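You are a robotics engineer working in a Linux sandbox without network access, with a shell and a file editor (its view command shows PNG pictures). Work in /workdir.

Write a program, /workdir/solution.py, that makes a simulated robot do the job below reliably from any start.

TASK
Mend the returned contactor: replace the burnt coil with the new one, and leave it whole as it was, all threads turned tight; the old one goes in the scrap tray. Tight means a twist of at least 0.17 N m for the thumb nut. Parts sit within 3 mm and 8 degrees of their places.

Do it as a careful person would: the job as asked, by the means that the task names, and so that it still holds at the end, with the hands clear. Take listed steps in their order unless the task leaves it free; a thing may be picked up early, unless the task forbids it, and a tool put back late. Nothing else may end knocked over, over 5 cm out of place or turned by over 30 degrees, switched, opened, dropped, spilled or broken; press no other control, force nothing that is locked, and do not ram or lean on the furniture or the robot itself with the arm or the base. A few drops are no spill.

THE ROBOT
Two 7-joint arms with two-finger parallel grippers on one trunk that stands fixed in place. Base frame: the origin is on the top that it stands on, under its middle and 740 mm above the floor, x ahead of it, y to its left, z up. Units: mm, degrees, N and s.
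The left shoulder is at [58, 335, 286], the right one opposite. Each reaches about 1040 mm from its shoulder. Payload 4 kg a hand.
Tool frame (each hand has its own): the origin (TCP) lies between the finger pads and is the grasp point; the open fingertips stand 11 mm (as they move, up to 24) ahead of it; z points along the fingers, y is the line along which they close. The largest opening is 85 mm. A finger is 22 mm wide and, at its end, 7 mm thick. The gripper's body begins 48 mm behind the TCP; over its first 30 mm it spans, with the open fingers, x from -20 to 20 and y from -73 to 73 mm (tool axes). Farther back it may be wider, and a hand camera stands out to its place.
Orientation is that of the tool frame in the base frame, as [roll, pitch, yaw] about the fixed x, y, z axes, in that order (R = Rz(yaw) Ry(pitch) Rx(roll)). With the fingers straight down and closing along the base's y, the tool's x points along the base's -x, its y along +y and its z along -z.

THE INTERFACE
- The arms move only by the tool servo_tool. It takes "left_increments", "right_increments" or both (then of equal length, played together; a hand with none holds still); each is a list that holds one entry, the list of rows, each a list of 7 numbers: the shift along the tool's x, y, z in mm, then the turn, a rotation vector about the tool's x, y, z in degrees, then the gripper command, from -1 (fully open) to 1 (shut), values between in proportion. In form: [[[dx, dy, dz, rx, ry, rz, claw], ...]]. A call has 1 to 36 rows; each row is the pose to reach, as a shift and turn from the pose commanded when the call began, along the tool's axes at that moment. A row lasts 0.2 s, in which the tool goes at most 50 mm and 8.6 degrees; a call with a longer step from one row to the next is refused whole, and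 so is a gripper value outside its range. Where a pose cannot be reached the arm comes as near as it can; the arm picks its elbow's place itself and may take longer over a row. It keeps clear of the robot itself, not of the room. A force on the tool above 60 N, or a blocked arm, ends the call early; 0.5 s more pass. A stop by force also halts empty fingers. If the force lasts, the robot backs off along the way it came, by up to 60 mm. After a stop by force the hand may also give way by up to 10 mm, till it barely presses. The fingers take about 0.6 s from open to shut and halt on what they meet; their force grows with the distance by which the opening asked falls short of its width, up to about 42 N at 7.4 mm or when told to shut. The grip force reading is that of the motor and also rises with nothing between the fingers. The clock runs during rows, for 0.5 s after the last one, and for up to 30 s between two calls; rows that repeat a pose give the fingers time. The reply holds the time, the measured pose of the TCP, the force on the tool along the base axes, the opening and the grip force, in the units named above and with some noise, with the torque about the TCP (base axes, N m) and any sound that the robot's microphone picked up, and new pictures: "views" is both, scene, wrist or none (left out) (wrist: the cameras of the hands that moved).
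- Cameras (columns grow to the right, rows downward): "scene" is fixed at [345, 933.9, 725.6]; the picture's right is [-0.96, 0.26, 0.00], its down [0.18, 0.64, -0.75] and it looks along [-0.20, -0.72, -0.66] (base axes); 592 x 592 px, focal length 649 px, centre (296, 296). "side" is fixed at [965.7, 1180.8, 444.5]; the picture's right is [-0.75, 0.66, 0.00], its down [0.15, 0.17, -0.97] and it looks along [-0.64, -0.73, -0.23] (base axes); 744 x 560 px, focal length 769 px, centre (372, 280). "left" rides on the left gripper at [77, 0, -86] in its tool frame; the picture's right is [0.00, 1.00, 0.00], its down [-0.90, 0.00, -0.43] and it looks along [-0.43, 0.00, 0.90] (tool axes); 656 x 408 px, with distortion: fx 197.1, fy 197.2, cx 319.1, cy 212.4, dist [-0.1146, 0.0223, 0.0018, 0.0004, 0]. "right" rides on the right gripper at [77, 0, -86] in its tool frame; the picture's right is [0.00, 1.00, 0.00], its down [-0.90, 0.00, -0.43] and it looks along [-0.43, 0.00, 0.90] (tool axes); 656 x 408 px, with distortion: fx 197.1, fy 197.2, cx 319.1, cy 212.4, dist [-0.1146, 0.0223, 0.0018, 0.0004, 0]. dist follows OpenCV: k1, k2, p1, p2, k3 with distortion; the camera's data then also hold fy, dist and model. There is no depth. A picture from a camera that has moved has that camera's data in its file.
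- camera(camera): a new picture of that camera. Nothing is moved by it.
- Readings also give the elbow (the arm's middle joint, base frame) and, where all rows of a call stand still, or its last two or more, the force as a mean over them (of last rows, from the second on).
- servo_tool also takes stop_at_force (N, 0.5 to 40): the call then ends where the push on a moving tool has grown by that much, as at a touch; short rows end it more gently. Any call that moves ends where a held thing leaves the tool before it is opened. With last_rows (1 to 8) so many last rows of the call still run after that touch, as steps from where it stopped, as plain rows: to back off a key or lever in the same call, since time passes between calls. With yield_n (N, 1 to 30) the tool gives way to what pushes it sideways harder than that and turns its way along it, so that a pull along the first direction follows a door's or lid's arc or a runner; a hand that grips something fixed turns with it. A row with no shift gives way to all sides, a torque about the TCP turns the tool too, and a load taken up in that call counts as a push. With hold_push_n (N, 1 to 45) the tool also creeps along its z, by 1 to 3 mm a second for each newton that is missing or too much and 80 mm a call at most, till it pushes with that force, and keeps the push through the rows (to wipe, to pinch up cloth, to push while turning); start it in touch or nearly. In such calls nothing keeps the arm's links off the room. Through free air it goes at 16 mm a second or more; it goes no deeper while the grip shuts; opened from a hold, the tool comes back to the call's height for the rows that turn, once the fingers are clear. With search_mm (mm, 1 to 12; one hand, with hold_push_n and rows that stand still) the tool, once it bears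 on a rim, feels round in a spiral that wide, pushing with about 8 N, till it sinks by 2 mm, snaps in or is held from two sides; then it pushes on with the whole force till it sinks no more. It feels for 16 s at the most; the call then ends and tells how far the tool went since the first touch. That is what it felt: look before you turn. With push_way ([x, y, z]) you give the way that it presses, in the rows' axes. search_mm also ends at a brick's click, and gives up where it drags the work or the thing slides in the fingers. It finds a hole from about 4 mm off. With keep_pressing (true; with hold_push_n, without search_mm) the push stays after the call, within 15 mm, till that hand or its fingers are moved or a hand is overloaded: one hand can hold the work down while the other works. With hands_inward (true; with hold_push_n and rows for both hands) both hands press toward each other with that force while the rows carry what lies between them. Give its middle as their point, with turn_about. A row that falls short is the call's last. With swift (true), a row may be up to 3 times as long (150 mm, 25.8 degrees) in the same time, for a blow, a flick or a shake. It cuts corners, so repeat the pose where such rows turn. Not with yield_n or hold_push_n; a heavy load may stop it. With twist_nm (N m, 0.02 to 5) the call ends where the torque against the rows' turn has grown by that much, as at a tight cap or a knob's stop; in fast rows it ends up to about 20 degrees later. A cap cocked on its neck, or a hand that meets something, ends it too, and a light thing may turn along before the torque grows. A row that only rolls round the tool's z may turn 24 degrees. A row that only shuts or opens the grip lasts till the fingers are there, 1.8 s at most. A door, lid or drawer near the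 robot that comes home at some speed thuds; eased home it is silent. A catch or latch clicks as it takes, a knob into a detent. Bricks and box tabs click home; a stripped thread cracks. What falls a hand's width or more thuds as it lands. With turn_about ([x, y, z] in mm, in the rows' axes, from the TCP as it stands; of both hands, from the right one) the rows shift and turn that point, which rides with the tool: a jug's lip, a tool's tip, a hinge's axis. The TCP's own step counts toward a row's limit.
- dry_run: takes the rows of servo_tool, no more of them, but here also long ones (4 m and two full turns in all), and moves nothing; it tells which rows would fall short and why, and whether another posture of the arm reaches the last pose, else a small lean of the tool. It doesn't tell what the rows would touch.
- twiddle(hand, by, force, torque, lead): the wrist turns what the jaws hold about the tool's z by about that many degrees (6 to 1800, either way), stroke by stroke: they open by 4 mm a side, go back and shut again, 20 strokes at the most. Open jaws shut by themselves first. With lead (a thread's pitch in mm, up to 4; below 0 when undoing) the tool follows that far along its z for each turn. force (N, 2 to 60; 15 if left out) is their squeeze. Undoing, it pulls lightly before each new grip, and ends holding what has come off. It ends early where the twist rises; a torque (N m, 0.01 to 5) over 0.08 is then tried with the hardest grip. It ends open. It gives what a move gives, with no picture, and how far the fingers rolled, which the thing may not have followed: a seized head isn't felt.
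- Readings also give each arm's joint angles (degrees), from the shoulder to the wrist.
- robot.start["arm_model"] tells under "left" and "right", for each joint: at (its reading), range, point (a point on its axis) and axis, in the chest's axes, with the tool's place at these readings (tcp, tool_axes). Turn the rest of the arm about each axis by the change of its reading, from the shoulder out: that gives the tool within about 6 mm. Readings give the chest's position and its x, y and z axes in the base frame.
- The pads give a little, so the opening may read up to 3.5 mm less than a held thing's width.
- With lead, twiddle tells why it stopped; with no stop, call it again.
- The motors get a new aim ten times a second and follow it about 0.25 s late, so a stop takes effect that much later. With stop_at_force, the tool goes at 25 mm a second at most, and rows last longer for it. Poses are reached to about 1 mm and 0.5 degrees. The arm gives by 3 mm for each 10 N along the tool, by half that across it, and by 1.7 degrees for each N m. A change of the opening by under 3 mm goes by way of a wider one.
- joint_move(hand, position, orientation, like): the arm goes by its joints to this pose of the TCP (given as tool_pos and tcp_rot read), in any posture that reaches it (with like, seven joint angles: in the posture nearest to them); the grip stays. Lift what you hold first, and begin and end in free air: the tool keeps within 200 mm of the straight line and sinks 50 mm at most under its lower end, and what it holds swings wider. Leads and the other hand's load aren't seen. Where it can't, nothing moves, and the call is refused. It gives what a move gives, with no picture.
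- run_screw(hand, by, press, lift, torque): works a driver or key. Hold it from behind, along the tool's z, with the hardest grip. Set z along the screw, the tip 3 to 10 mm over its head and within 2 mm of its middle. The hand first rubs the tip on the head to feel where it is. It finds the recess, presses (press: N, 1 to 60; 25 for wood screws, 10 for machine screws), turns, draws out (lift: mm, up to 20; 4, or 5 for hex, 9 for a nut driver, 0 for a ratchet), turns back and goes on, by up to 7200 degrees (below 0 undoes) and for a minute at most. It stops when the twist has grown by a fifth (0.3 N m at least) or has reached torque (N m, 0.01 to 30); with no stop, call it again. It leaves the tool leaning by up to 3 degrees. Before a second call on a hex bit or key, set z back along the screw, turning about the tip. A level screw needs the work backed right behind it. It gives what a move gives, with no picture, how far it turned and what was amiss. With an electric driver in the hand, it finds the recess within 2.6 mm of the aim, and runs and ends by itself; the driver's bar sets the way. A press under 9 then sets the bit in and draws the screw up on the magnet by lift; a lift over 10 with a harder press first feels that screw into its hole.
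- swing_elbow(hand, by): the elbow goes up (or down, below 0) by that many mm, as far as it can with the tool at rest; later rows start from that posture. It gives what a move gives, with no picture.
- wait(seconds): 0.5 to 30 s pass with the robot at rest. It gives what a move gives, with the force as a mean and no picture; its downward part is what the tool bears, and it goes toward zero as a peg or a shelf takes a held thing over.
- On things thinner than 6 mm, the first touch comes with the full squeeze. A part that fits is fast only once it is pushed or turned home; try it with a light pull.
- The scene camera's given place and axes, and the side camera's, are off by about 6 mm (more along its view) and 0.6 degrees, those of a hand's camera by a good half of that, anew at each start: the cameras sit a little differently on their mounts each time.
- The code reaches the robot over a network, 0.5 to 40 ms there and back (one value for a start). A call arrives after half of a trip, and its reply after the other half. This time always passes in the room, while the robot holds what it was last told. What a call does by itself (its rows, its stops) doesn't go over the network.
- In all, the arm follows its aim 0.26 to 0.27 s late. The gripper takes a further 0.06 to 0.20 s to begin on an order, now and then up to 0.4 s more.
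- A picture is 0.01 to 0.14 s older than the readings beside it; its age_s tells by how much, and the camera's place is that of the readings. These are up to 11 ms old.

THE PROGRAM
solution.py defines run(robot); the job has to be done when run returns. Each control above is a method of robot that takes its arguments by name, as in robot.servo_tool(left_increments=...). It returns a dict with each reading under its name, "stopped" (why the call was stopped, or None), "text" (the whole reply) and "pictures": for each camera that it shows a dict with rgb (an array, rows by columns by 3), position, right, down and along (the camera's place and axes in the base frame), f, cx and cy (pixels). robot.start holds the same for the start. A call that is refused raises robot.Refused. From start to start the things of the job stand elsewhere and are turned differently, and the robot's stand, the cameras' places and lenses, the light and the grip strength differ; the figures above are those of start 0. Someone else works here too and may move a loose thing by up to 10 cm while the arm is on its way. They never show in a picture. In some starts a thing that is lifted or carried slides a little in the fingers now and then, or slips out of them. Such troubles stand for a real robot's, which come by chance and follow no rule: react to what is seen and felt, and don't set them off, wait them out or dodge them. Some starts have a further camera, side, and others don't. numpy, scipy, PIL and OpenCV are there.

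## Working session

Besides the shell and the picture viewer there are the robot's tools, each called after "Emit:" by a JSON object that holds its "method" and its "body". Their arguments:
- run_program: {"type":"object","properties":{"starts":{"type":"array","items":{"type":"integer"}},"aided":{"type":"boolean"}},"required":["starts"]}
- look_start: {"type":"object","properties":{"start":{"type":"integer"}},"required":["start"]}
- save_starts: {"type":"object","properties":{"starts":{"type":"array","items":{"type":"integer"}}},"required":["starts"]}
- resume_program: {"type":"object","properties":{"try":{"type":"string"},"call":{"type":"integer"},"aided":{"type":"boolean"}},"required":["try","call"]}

Start 0 reads:
t: 0.0
left_tool_pos: [408.4, 607.8, 327.7]
left_tcp_rot: [180.0, 0.0, -180.0]
left_ft_force: [-0.6, 1.0, 0.2]
left_ft_torque: [0.01, -0.01, 0.01]
left_grip_width: 85.2
left_grip_force: 0.1
left_joint angles: [-26.4, 18.8, 17.9, 80.5, -5.7, 81.6, -135.8]
left_elbow: [180.2, 393.4, 684.4]
right_tool_pos: [373.6, 44.1, 253.2]
right_tcp_rot: [-180.0, 0.0, -180.0]
right_ft_force: [-0.2, -0.4, -0.5]
right_ft_torque: [-0.01, 0.0, -0.01]
right_grip_width: 85.2
right_grip_force: 0.1
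right_joint angles: [50.1, 26.8, 0.3, 81.5, -0.2, 71.7, 130.2]
right_elbow: [189.2, -186.4, 661.0]
chest position: [0.1, -0.2, 286.0]
chest axes: [[1.0, -0.0002, 0.0], [0.0002, 1.0, 0.0], [0.0, 0.0, 1.0]]
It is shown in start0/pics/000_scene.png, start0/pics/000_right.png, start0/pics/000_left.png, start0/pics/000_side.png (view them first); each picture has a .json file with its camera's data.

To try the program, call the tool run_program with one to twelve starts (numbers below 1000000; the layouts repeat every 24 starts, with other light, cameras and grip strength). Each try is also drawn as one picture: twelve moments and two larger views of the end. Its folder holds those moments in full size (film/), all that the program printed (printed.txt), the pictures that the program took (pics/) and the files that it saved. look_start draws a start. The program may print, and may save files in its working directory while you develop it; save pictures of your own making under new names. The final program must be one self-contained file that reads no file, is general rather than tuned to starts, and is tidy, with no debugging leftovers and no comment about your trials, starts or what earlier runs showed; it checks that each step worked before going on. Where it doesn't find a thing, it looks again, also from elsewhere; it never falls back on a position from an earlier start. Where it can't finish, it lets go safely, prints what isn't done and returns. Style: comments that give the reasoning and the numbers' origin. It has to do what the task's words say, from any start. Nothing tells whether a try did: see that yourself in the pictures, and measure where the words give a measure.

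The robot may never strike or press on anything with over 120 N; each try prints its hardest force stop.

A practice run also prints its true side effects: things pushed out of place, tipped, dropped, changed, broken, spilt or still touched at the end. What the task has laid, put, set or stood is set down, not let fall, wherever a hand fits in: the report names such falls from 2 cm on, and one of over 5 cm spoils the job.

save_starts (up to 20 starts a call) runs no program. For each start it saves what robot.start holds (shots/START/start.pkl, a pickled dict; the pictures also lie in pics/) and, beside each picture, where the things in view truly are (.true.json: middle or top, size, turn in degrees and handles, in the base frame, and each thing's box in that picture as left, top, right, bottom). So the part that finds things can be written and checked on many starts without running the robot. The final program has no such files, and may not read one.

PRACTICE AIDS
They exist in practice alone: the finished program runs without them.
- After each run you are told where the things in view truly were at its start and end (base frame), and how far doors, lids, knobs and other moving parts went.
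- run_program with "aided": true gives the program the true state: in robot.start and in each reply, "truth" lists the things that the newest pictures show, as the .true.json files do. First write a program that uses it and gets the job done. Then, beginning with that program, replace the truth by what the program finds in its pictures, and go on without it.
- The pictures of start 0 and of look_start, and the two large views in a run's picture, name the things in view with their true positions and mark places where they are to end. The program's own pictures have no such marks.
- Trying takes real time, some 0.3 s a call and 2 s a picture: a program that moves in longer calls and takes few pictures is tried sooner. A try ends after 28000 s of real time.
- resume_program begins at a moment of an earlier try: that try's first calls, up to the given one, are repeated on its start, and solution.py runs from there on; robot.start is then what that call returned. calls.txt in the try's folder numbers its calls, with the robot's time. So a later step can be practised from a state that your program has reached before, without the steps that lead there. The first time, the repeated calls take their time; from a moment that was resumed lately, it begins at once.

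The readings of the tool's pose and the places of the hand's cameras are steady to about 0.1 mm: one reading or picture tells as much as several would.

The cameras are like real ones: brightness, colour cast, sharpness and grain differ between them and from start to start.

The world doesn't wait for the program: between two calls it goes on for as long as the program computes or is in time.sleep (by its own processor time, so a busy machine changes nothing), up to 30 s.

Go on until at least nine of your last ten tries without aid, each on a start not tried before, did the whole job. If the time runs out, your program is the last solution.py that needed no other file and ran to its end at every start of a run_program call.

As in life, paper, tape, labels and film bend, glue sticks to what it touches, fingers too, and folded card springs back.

```bash
cd /workdir; ls -laR . | head -50; for f in start0/pics/*.json; do echo $f; cat $f; echo; done; nproc; python3 --version
```

```text
.:
total 16
drwxr-xr-x  4 agent agent 4096 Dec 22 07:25 .
drwxr-xr-x 22 root  root  4096 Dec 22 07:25 ..
drwxr-xr-x  2 agent agent 4096 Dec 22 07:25 pics
drwxr-xr-x  3 agent agent 4096 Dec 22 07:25 start0

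./pics:
total 8
drwxr-xr-x 2 agent agent 4096 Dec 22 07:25 .
drwxr-xr-x 4 agent agent 4096 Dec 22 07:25 ..

./start0:
total 12
drwxr-xr-x 3 agent agent 4096 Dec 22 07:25 .
drwxr-xr-x 4 agent agent 4096 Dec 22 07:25 ..
drwxr-xr-x 2 agent agent 4096 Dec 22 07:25 pics

./start0/pics:
total 1544
drwxr-xr-x 2 agent agent   4096 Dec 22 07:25 .
drwxr-xr-x 3 agent agent   4096 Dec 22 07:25 ..
-rw-r--r-- 1 agent agent    270 Jan  1  1970 000_left.json
-rw-r--r-- 1 agent agent 302078 Jan  1  1970 000_left.png
-rw-r--r-- 1 agent agent    269 Jan  1  1970 000_right.json
-rw-r--r-- 1 agent agent 284482 Jan  1  1970 000_right.png
-rw-r--r-- 1 agent agent    195 Jan  1  1970 000_scene.json
-rw-r--r-- 1 agent agent 441343 Jan  1  1970 000_scene.png
-rw-r--r-- 1 agent agent    194 Jan  1  1970 000_side.json
-rw-r--r-- 1 agent agent 521143 Jan  1  1970 000_side.png
start0/pics/000_left.json
{"position": [330.8, 606.6, 415.0], "right": [-0.0009, 1.0, 0.0002], "down": [0.9033, 0.0007, 0.4288], "along": [0.4288, 0.0006, -0.9033], "f": 197.1, "cx": 319.1, "cy": 212.4, "fy": 197.2, "dist": [-0.1146, 0.0223, 0.0018, 0.0004, 0], "model": "radial", "age_s": 0.109}
start0/pics/000_right.json
{"position": [295.6, 43.8, 338.5], "right": [-0.0008, 1.0, 0.0002], "down": [0.9034, 0.0006, 0.4288], "along": [0.4288, 0.0005, -0.9034], "f": 197.1, "cx": 319.1, "cy": 212.4, "fy": 197.2, "dist": [-0.1146, 0.0223, 0.0018, 0.0004, 0], "model": "radial", "age_s": 0.125}
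start0/pics/000_scene.json
{"position": [345.0, 933.9, 725.6], "right": [-0.9645, 0.2642, 0.0], "down": [0.1756, 0.6409, -0.7473], "along": [-0.1974, -0.7207, -0.6645], "f": 648.8, "cx": 296.0, "cy": 296.0, "age_s": 0.105}
start0/pics/000_side.json
{"position": [965.7, 1180.8, 444.5], "right": [-0.7526, 0.6585, 0.0], "down": [0.1531, 0.175, -0.9726], "along": [-0.6404, -0.732, -0.2326], "f": 769.3, "cx": 372.0, "cy": 280.0, "age_s": 0.128}
2
Python 3.13.15
```

View /workdir/start0/pics/000_scene.png

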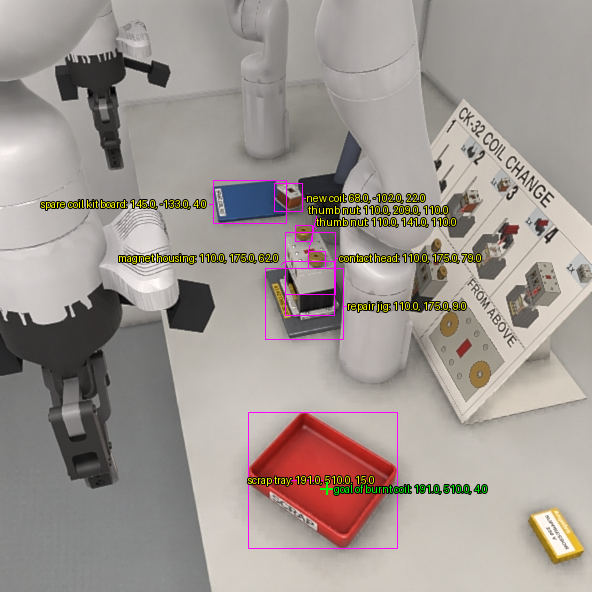

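View /workdir/start0/pics/000_right.png

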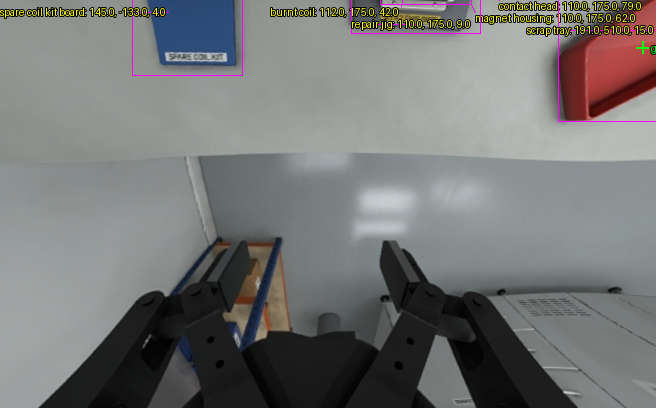

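View /workdir/start0/pics/000_left.png

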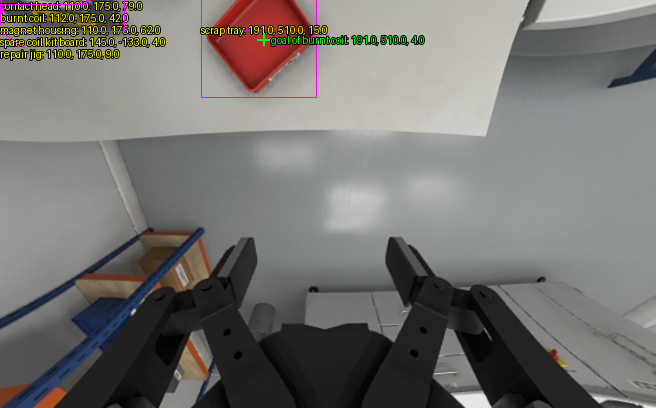

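View /workdir/start0/pics/000_side.png

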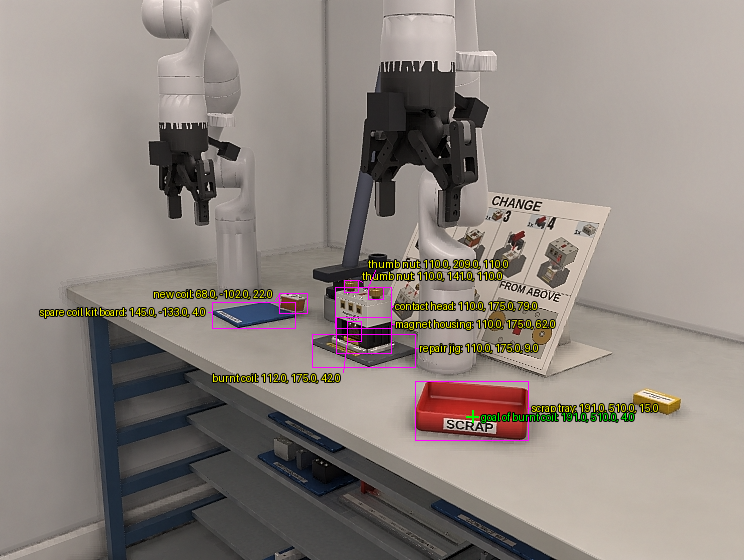

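Emit:
{"method": "save_starts", "body": {"starts": [0,1,2,3,4,5,6,7,8,9,10,11,12,13,14,15,16,17,18,19]}}

```text
shots/0: start.pkl, pics/000_scene.true.json, pics/000_right.true.json, pics/000_left.true.json, pics/000_side.true.json
shots/1: start.pkl, pics/000_scene.true.json, pics/000_right.true.json, pics/000_left.true.json, pics/000_side.true.json
shots/2: start.pkl, pics/000_scene.true.json, pics/000_right.true.json, pics/000_left.true.json, pics/000_side.true.json
shots/3: start.pkl, pics/000_scene.true.json, pics/000_right.true.json, pics/000_left.true.json, pics/000_side.true.json
shots/4: start.pkl, pics/000_scene.true.json, pics/000_right.true.json, pics/000_left.true.json, pics/000_side.true.json
shots/5: start.pkl, pics/000_scene.true.json, pics/000_right.true.json, pics/000_left.true.json, pics/000_side.true.json
shots/6: start.pkl, pics/000_scene.true.json, pics/000_right.true.json, pics/000_left.true.json, pics/000_side.true.json
shots/7: start.pkl, pics/000_scene.true.json, pics/000_right.true.json, pics/000_left.true.json, pics/000_side.true.json
shots/8: start.pkl, pics/000_scene.true.json, pics/000_right.true.json, pics/000_left.true.json, pics/000_side.true.json
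shots/9: start.pkl, pics/000_scene.true.json, pics/000_right.true.json, pics/000_left.true.json, pics/000_side.true.json
shots/10: start.pkl, pics/000_scene.true.json, pics/000_right.true.json, pics/000_left.true.json, pics/000_side.true.json
shots/11: start.pkl, pics/000_scene.true.json, pics/000_right.true.json, pics/000_left.true.json, pics/000_side.true.json
shots/12: start.pkl, pics/000_scene.true.json, pics/000_right.true.json, pics/000_left.true.json, pics/000_side.true.json
shots/13: start.pkl, pics/000_scene.true.json, pics/000_right.true.json, pics/000_left.true.json, pics/000_side.true.json
shots/14: start.pkl, pics/000_scene.true.json, pics/000_right.true.json, pics/000_left.true.json, pics/000_side.true.json
start 15: the simulator could not run this start; take another
shots/16: start.pkl, pics/000_scene.true.json, pics/000_right.true.json, pics/000_left.true.json, pics/000_side.true.json
shots/17: start.pkl, pics/000_scene.true.json, pics/000_right.true.json, pics/000_left.true.json, pics/000_side.true.json
shots/18: start.pkl, pics/000_scene.true.json, pics/000_right.true.json, pics/000_left.true.json, pics/000_side.true.json
shots/19: start.pkl, pics/000_scene.true.json, pics/000_right.true.json, pics/000_left.true.json, pics/000_side.true.json
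```

Emit:
{"method": "save_starts", "body": {"starts": [20,21,22,23]}}

```text
shots/20: start.pkl, pics/000_scene.true.json, pics/000_right.true.json, pics/000_left.true.json, pics/000_side.true.json
shots/21: start.pkl, pics/000_scene.true.json, pics/000_right.true.json, pics/000_left.true.json, pics/000_side.true.json
shots/22: start.pkl, pics/000_scene.true.json, pics/000_right.true.json, pics/000_left.true.json, pics/000_side.true.json
shots/23: start.pkl, pics/000_scene.true.json, pics/000_right.true.json, pics/000_left.true.json, pics/000_side.true.json
```

```bash
cd /workdir; ls shots shots/0 shots/0/pics; cat shots/0/pics/000_scene.true.json; echo; cat shots/0/pics/000_side.true.json; python3 -c "
import pickle
d=pickle.load(open('shots/0/start.pkl','rb'))
for k,v in d.items():
    if k=='pictures':
        for c,p in v.items(): print(c,{a:(b.shape if hasattr(b,'shape') and a=='rgb' else b) for a,b in p.items()})
    else: print(k,repr(v))
"
```

```text
shots:
0
1
10
11
12
13
14
16
17
18
19
2
20
21
22
23
3
4
5
6
7
8
9

shots/0:
pics
start.pkl

shots/0/pics:
000_left.json
000_left.png
000_left.true.json
000_right.json
000_right.png
000_right.true.json
000_scene.json
000_scene.png
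000_scene.true.json
000_side.json
000_side.png
000_side.true.json
{"time_s": 0.0, "things": [{"name": "new coil", "centre": [68.0, -102.0, 22.0], "size": [36.0, 45.0, 33.0], "yaw": 25.0, "tilt": 12, "foot_top_z": [0.0, 44.0], "box": [274, 183, 302, 211]}, {"name": "contact head", "centre": [110.0, 175.0, 79.0], "size": [88.0, 56.0, 46.0], "yaw": 90.0, "tilt": 0, "foot_top_z": [56.0, 102.0], "box": [285, 232, 335, 294]}, {"name": "thumb nut", "centre": [110.0, 141.0, 110.0], "size": [25.0, 25.0, 17.0], "yaw": 90.0, "tilt": 0, "foot_top_z": [102.0, 119.0], "box": [295, 225, 312, 241]}, {"name": "thumb nut", "centre": [110.0, 209.0, 110.0], "size": [25.0, 25.0, 17.0], "yaw": 90.0, "tilt": 0, "foot_top_z": [102.0, 119.0], "box": [308, 251, 325, 268]}, {"name": "burnt coil", "centre": [112.0, 175.0, 42.0], "size": [36.0, 45.0, 33.0], "yaw": 90.0, "tilt": 0, "foot_top_z": [25.0, 58.0]}, {"name": "scrap tray", "top": [191.0, 510.0, 4.0], "size": [136.0, 106.0], "yaw": 127.0}, {"name": "magnet housing", "centre": [110.0, 175.0, 62.0], "size": [88.0, 56.0, 104.0], "yaw": 90.0, "tilt": 0, "foot_top_z": [10.0, 114.0], "box": [285, 261, 334, 315]}, {"name": "spare coil kit board", "centre": [145.0, -133.0, 4.0], "size": [120.0, 130.0, 8.0], "yaw": 85.0, "tilt": 0, "foot_top_z": [0.0, 8.0], "box": [213, 180, 286, 223]}, {"name": "repair jig", "centre": [110.0, 175.0, 9.0], "size": [160.0, 110.0, 17.0], "yaw": 90.0, "tilt": 0, "foot_top_z": [0.0, 17.0], "box": [265, 268, 343, 339]}, {"name": "scrap tray", "centre": [191.0, 510.0, 15.0], "size": [150.0, 120.0, 30.0], "yaw": 127.0, "tilt": 0, "foot_top_z": [0.0, 30.0], "box": [248, 412, 397, 548]}]}
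{"time_s": 0.0, "things": [{"name": "new coil", "centre": [68.0, -102.0, 22.0], "size": [36.0, 45.0, 33.0], "yaw": 25.0, "tilt": 12, "foot_top_z": [0.0, 44.0], "box": [279, 293, 307, 313]}, {"name": "contact head", "centre": [110.0, 175.0, 79.0], "size": [88.0, 56.0, 46.0], "yaw": 90.0, "tilt": 0, "foot_top_z": [56.0, 102.0], "box": [335, 287, 391, 328]}, {"name": "thumb nut", "centre": [110.0, 141.0, 110.0], "size": [25.0, 25.0, 17.0], "yaw": 90.0, "tilt": 0, "foot_top_z": [102.0, 119.0], "box": [344, 280, 358, 292]}, {"name": "thumb nut", "centre": [110.0, 209.0, 110.0], "size": [25.0, 25.0, 17.0], "yaw": 90.0, "tilt": 0, "foot_top_z": [102.0, 119.0], "box": [368, 287, 383, 299]}, {"name": "burnt coil", "centre": [112.0, 175.0, 42.0], "size": [36.0, 45.0, 33.0], "yaw": 90.0, "tilt": 0, "foot_top_z": [25.0, 58.0], "box": [347, 321, 361, 341]}, {"name": "scrap tray", "top": [191.0, 510.0, 4.0], "size": [136.0, 106.0], "yaw": 127.0}, {"name": "magnet housing", "centre": [110.0, 175.0, 62.0], "size": [88.0, 56.0, 104.0], "yaw": 90.0, "tilt": 0, "foot_top_z": [10.0, 114.0], "box": [336, 317, 391, 353]}, {"name": "spare coil kit board", "centre": [145.0, -133.0, 4.0], "size": [120.0, 130.0, 8.0], "yaw": 85.0, "tilt": 0, "foot_top_z": [0.0, 8.0], "box": [212, 302, 295, 328]}, {"name": "repair jig", "centre": [110.0, 175.0, 9.0], "size": [160.0, 110.0, 17.0], "yaw": 90.0, "tilt": 0, "foot_top_z": [0.0, 17.0], "box": [312, 334, 415, 367]}, {"name": "scrap tray", "centre": [191.0, 510.0, 15.0], "size": [150.0, 120.0, 30.0], "yaw": 127.0, "tilt": 0, "foot_top_z": [0.0, 30.0], "box": [415, 381, 528, 440]}]}stopped None
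text 't: 0.0\nleft_tool_pos: [408.4, 607.8, 327.7]\nleft_tcp_rot: [180.0, 0.0, -180.0]\nleft_ft_force: [-0.6, 1.0, 0.2]\nleft_ft_torque: [0.01, -0.01, 0.01]\nleft_grip_width: 85.2\nleft_grip_force: 0.1\nleft_joint angles: [-26.4, 18.8, 17.9, 80.5, -5.7, 81.6, -135.8]\nleft_elbow: [180.2, 393.4, 684.4]\nright_tool_pos: [373.6, 44.1, 253.2]\nright_tcp_rot: [-180.0, 0.0, -180.0]\nright_ft_force: [-0.2, -0.4, -0.5]\nright_ft_torque: [-0.01, 0.0, -0.01]\nright_grip_width: 85.2\nright_grip_force: 0.1\nright_joint angles: [50.1, 26.8, 0.3, 81.5, -0.2, 71.7, 130.2]\nright_elbow: [189.2, -186.4, 661.0]\nchest position: [0.1, -0.2, 286.0]\nchest axes: [[1.0, -0.0002, 0.0], [0.0002, 1.0, 0.0], [0.0, 0.0, 1.0]]'
t 0.0
left_tool_pos [408.4, 607.8, 327.7]
left_tcp_rot [180.0, 0.0, -180.0]
left_ft_force [-0.6, 1.0, 0.2]
left_ft_torque [0.01, -0.01, 0.01]
left_grip_width 85.2
left_grip_force 0.1
left_joint angles [-26.4, 18.8, 17.9, 80.5, -5.7, 81.6, -135.8]
left_elbow [180.2, 393.4, 684.4]
right_tool_pos [373.6, 44.1, 253.2]
right_tcp_rot [-180.0, 0.0, -180.0]
right_ft_force [-0.2, -0.4, -0.5]
right_ft_torque [-0.01, 0.0, -0.01]
right_grip_width 85.2
right_grip_force 0.1
right_joint angles [50.1, 26.8, 0.3, 81.5, -0.2, 71.7, 130.2]
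right_elbow [189.2, -186.4, 661.0]
chest position [0.1, -0.2, 286.0]
chest axes [[1.0, -0.0002, 0.0], [0.0002, 1.0, 0.0], [0.0, 0.0, 1.0]]
scene {'position': array([345. , 933.9, 725.6]), 'right': array([-0.9645,  0.2642,  0.    ]), 'down': array([ 0.1756,  0.6409, -0.7473]), 'along': array([-0.1974, -0.7207, -0.6645]), 'f': 648.8, 'cx': 296.0, 'cy': 296.0, 'age_s': 0.105, 'rgb': (592, 592, 3)}
right {'position': array([295.6,  43.8, 338.5]), 'right': array([-8.e-04,  1.e+00,  2.e-04]), 'down': array([9.034e-01, 6.000e-04, 4.288e-01]), 'along': array([ 4.288e-01,  5.000e-04, -9.034e-01]), 'f': 197.1, 'cx': 319.1, 'cy': 212.4, 'fy': 197.2, 'dist': array([-0.1146,  0.0223,  0.0018,  0.0004,  0.    ]), 'model': 'radial', 'age_s': 0.125, 'rgb': (408, 656, 3)}
left {'position': array([330.8, 606.6, 415. ]), 'right': array([-9.e-04,  1.e+00,  2.e-04]), 'down': array([9.033e-01, 7.000e-04, 4.288e-01]), 'along': array([ 4.288e-01,  6.000e-04, -9.033e-01]), 'f': 197.1, 'cx': 319.1, 'cy': 212.4, 'fy': 197.2, 'dist': array([-0.1146,  0.0223,  0.0018,  0.0004,  0.    ]), 'model': 'radial', 'age_s': 0.109, 'rgb': (408, 656, 3)}
side {'position': array([ 965.7, 1180.8,  444.5]), 'right': array([-0.7526,  0.6585,  0.    ]), 'down': array([ 0.1531,  0.175 , -0.9726]), 'along': array([-0.6404, -0.732 , -0.2326]), 'f': 769.3, 'cx': 372.0, 'cy': 280.0, 'age_s': 0.128, 'rgb': (560, 744, 3)}
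arm_model {'left': {'at': [-26.36, 18.76, 17.85, 80.48, -5.72, 81.63, -135.84], 'range': [[-175.0, 175.0], [-126.0, 126.0], [-175.0, 175.0], [2.0, 145.0], [-175.0, 175.0], [-117.0, 117.0], [-175.0, 175.0]], 'point': [[60.0, 330.0, -128.3], [57.6, 334.8, 0.0], [115.4, 370.6, 199.2], [180.4, 396.0, 397.8], [332.7, 535.0, 366.9], [408.0, 607.9, 351.5], [408.2, 607.8, 184.0]], 'axis': [[0.0, 0.0, -1.0], [-0.4439, 0.8961, 0.0], [0.2882, 0.1428, 0.9469], [-0.6827, 0.724, 0.0986], [0.7099, 0.6891, -0.1453], [-0.6965, 0.7175, 0.0], [0.0002, 0.0001, -1.0]], 'slides': [False, False, False, False, False, False, False], 'tcp': [408.2, 607.8, 42.0], 'tool_axes': [[-1.0, 0.0002, -0.0002], [0.0002, 1.0, 0.0001], [0.0002, 0.0001, -1.0]]}, 'right': {'at': [50.08, 26.8, 0.31, 81.47, -0.15, 71.73, 130.23], 'range': [[-175.0, 175.0], [-126.0, 126.0], [-175.0, 175.0], [2.0, 145.0], [-175.0, 175.0], [-117.0, 117.0], [-175.0, 175.0]], 'point': [[60.0, -330.0, -128.3], [64.1, -333.4, 0.0], [129.9, -264.8, 187.8], [185.9, -187.9, 375.6], [308.9, -32.7, 310.2], [373.7, 44.2, 277.0], [373.6, 44.3, 109.6]], 'axis': [[0.0, 0.0, 1.0], [-0.7669, 0.6417, 0.0], [-0.2894, -0.3458, -0.8926], [-0.7638, 0.6454, -0.0024], [-0.6135, -0.7248, 0.3135], [-0.7633, 0.646, 0.0001], [0.0, -0.0001, 1.0]], 'slides': [False, False, False, False, False, False, False], 'tcp': [373.6, 44.3, -32.5], 'tool_axes': [[-1.0, 0.0002, 0.0], [0.0002, 1.0, 0.0001], [0.0, 0.0001, -1.0]]}}
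```

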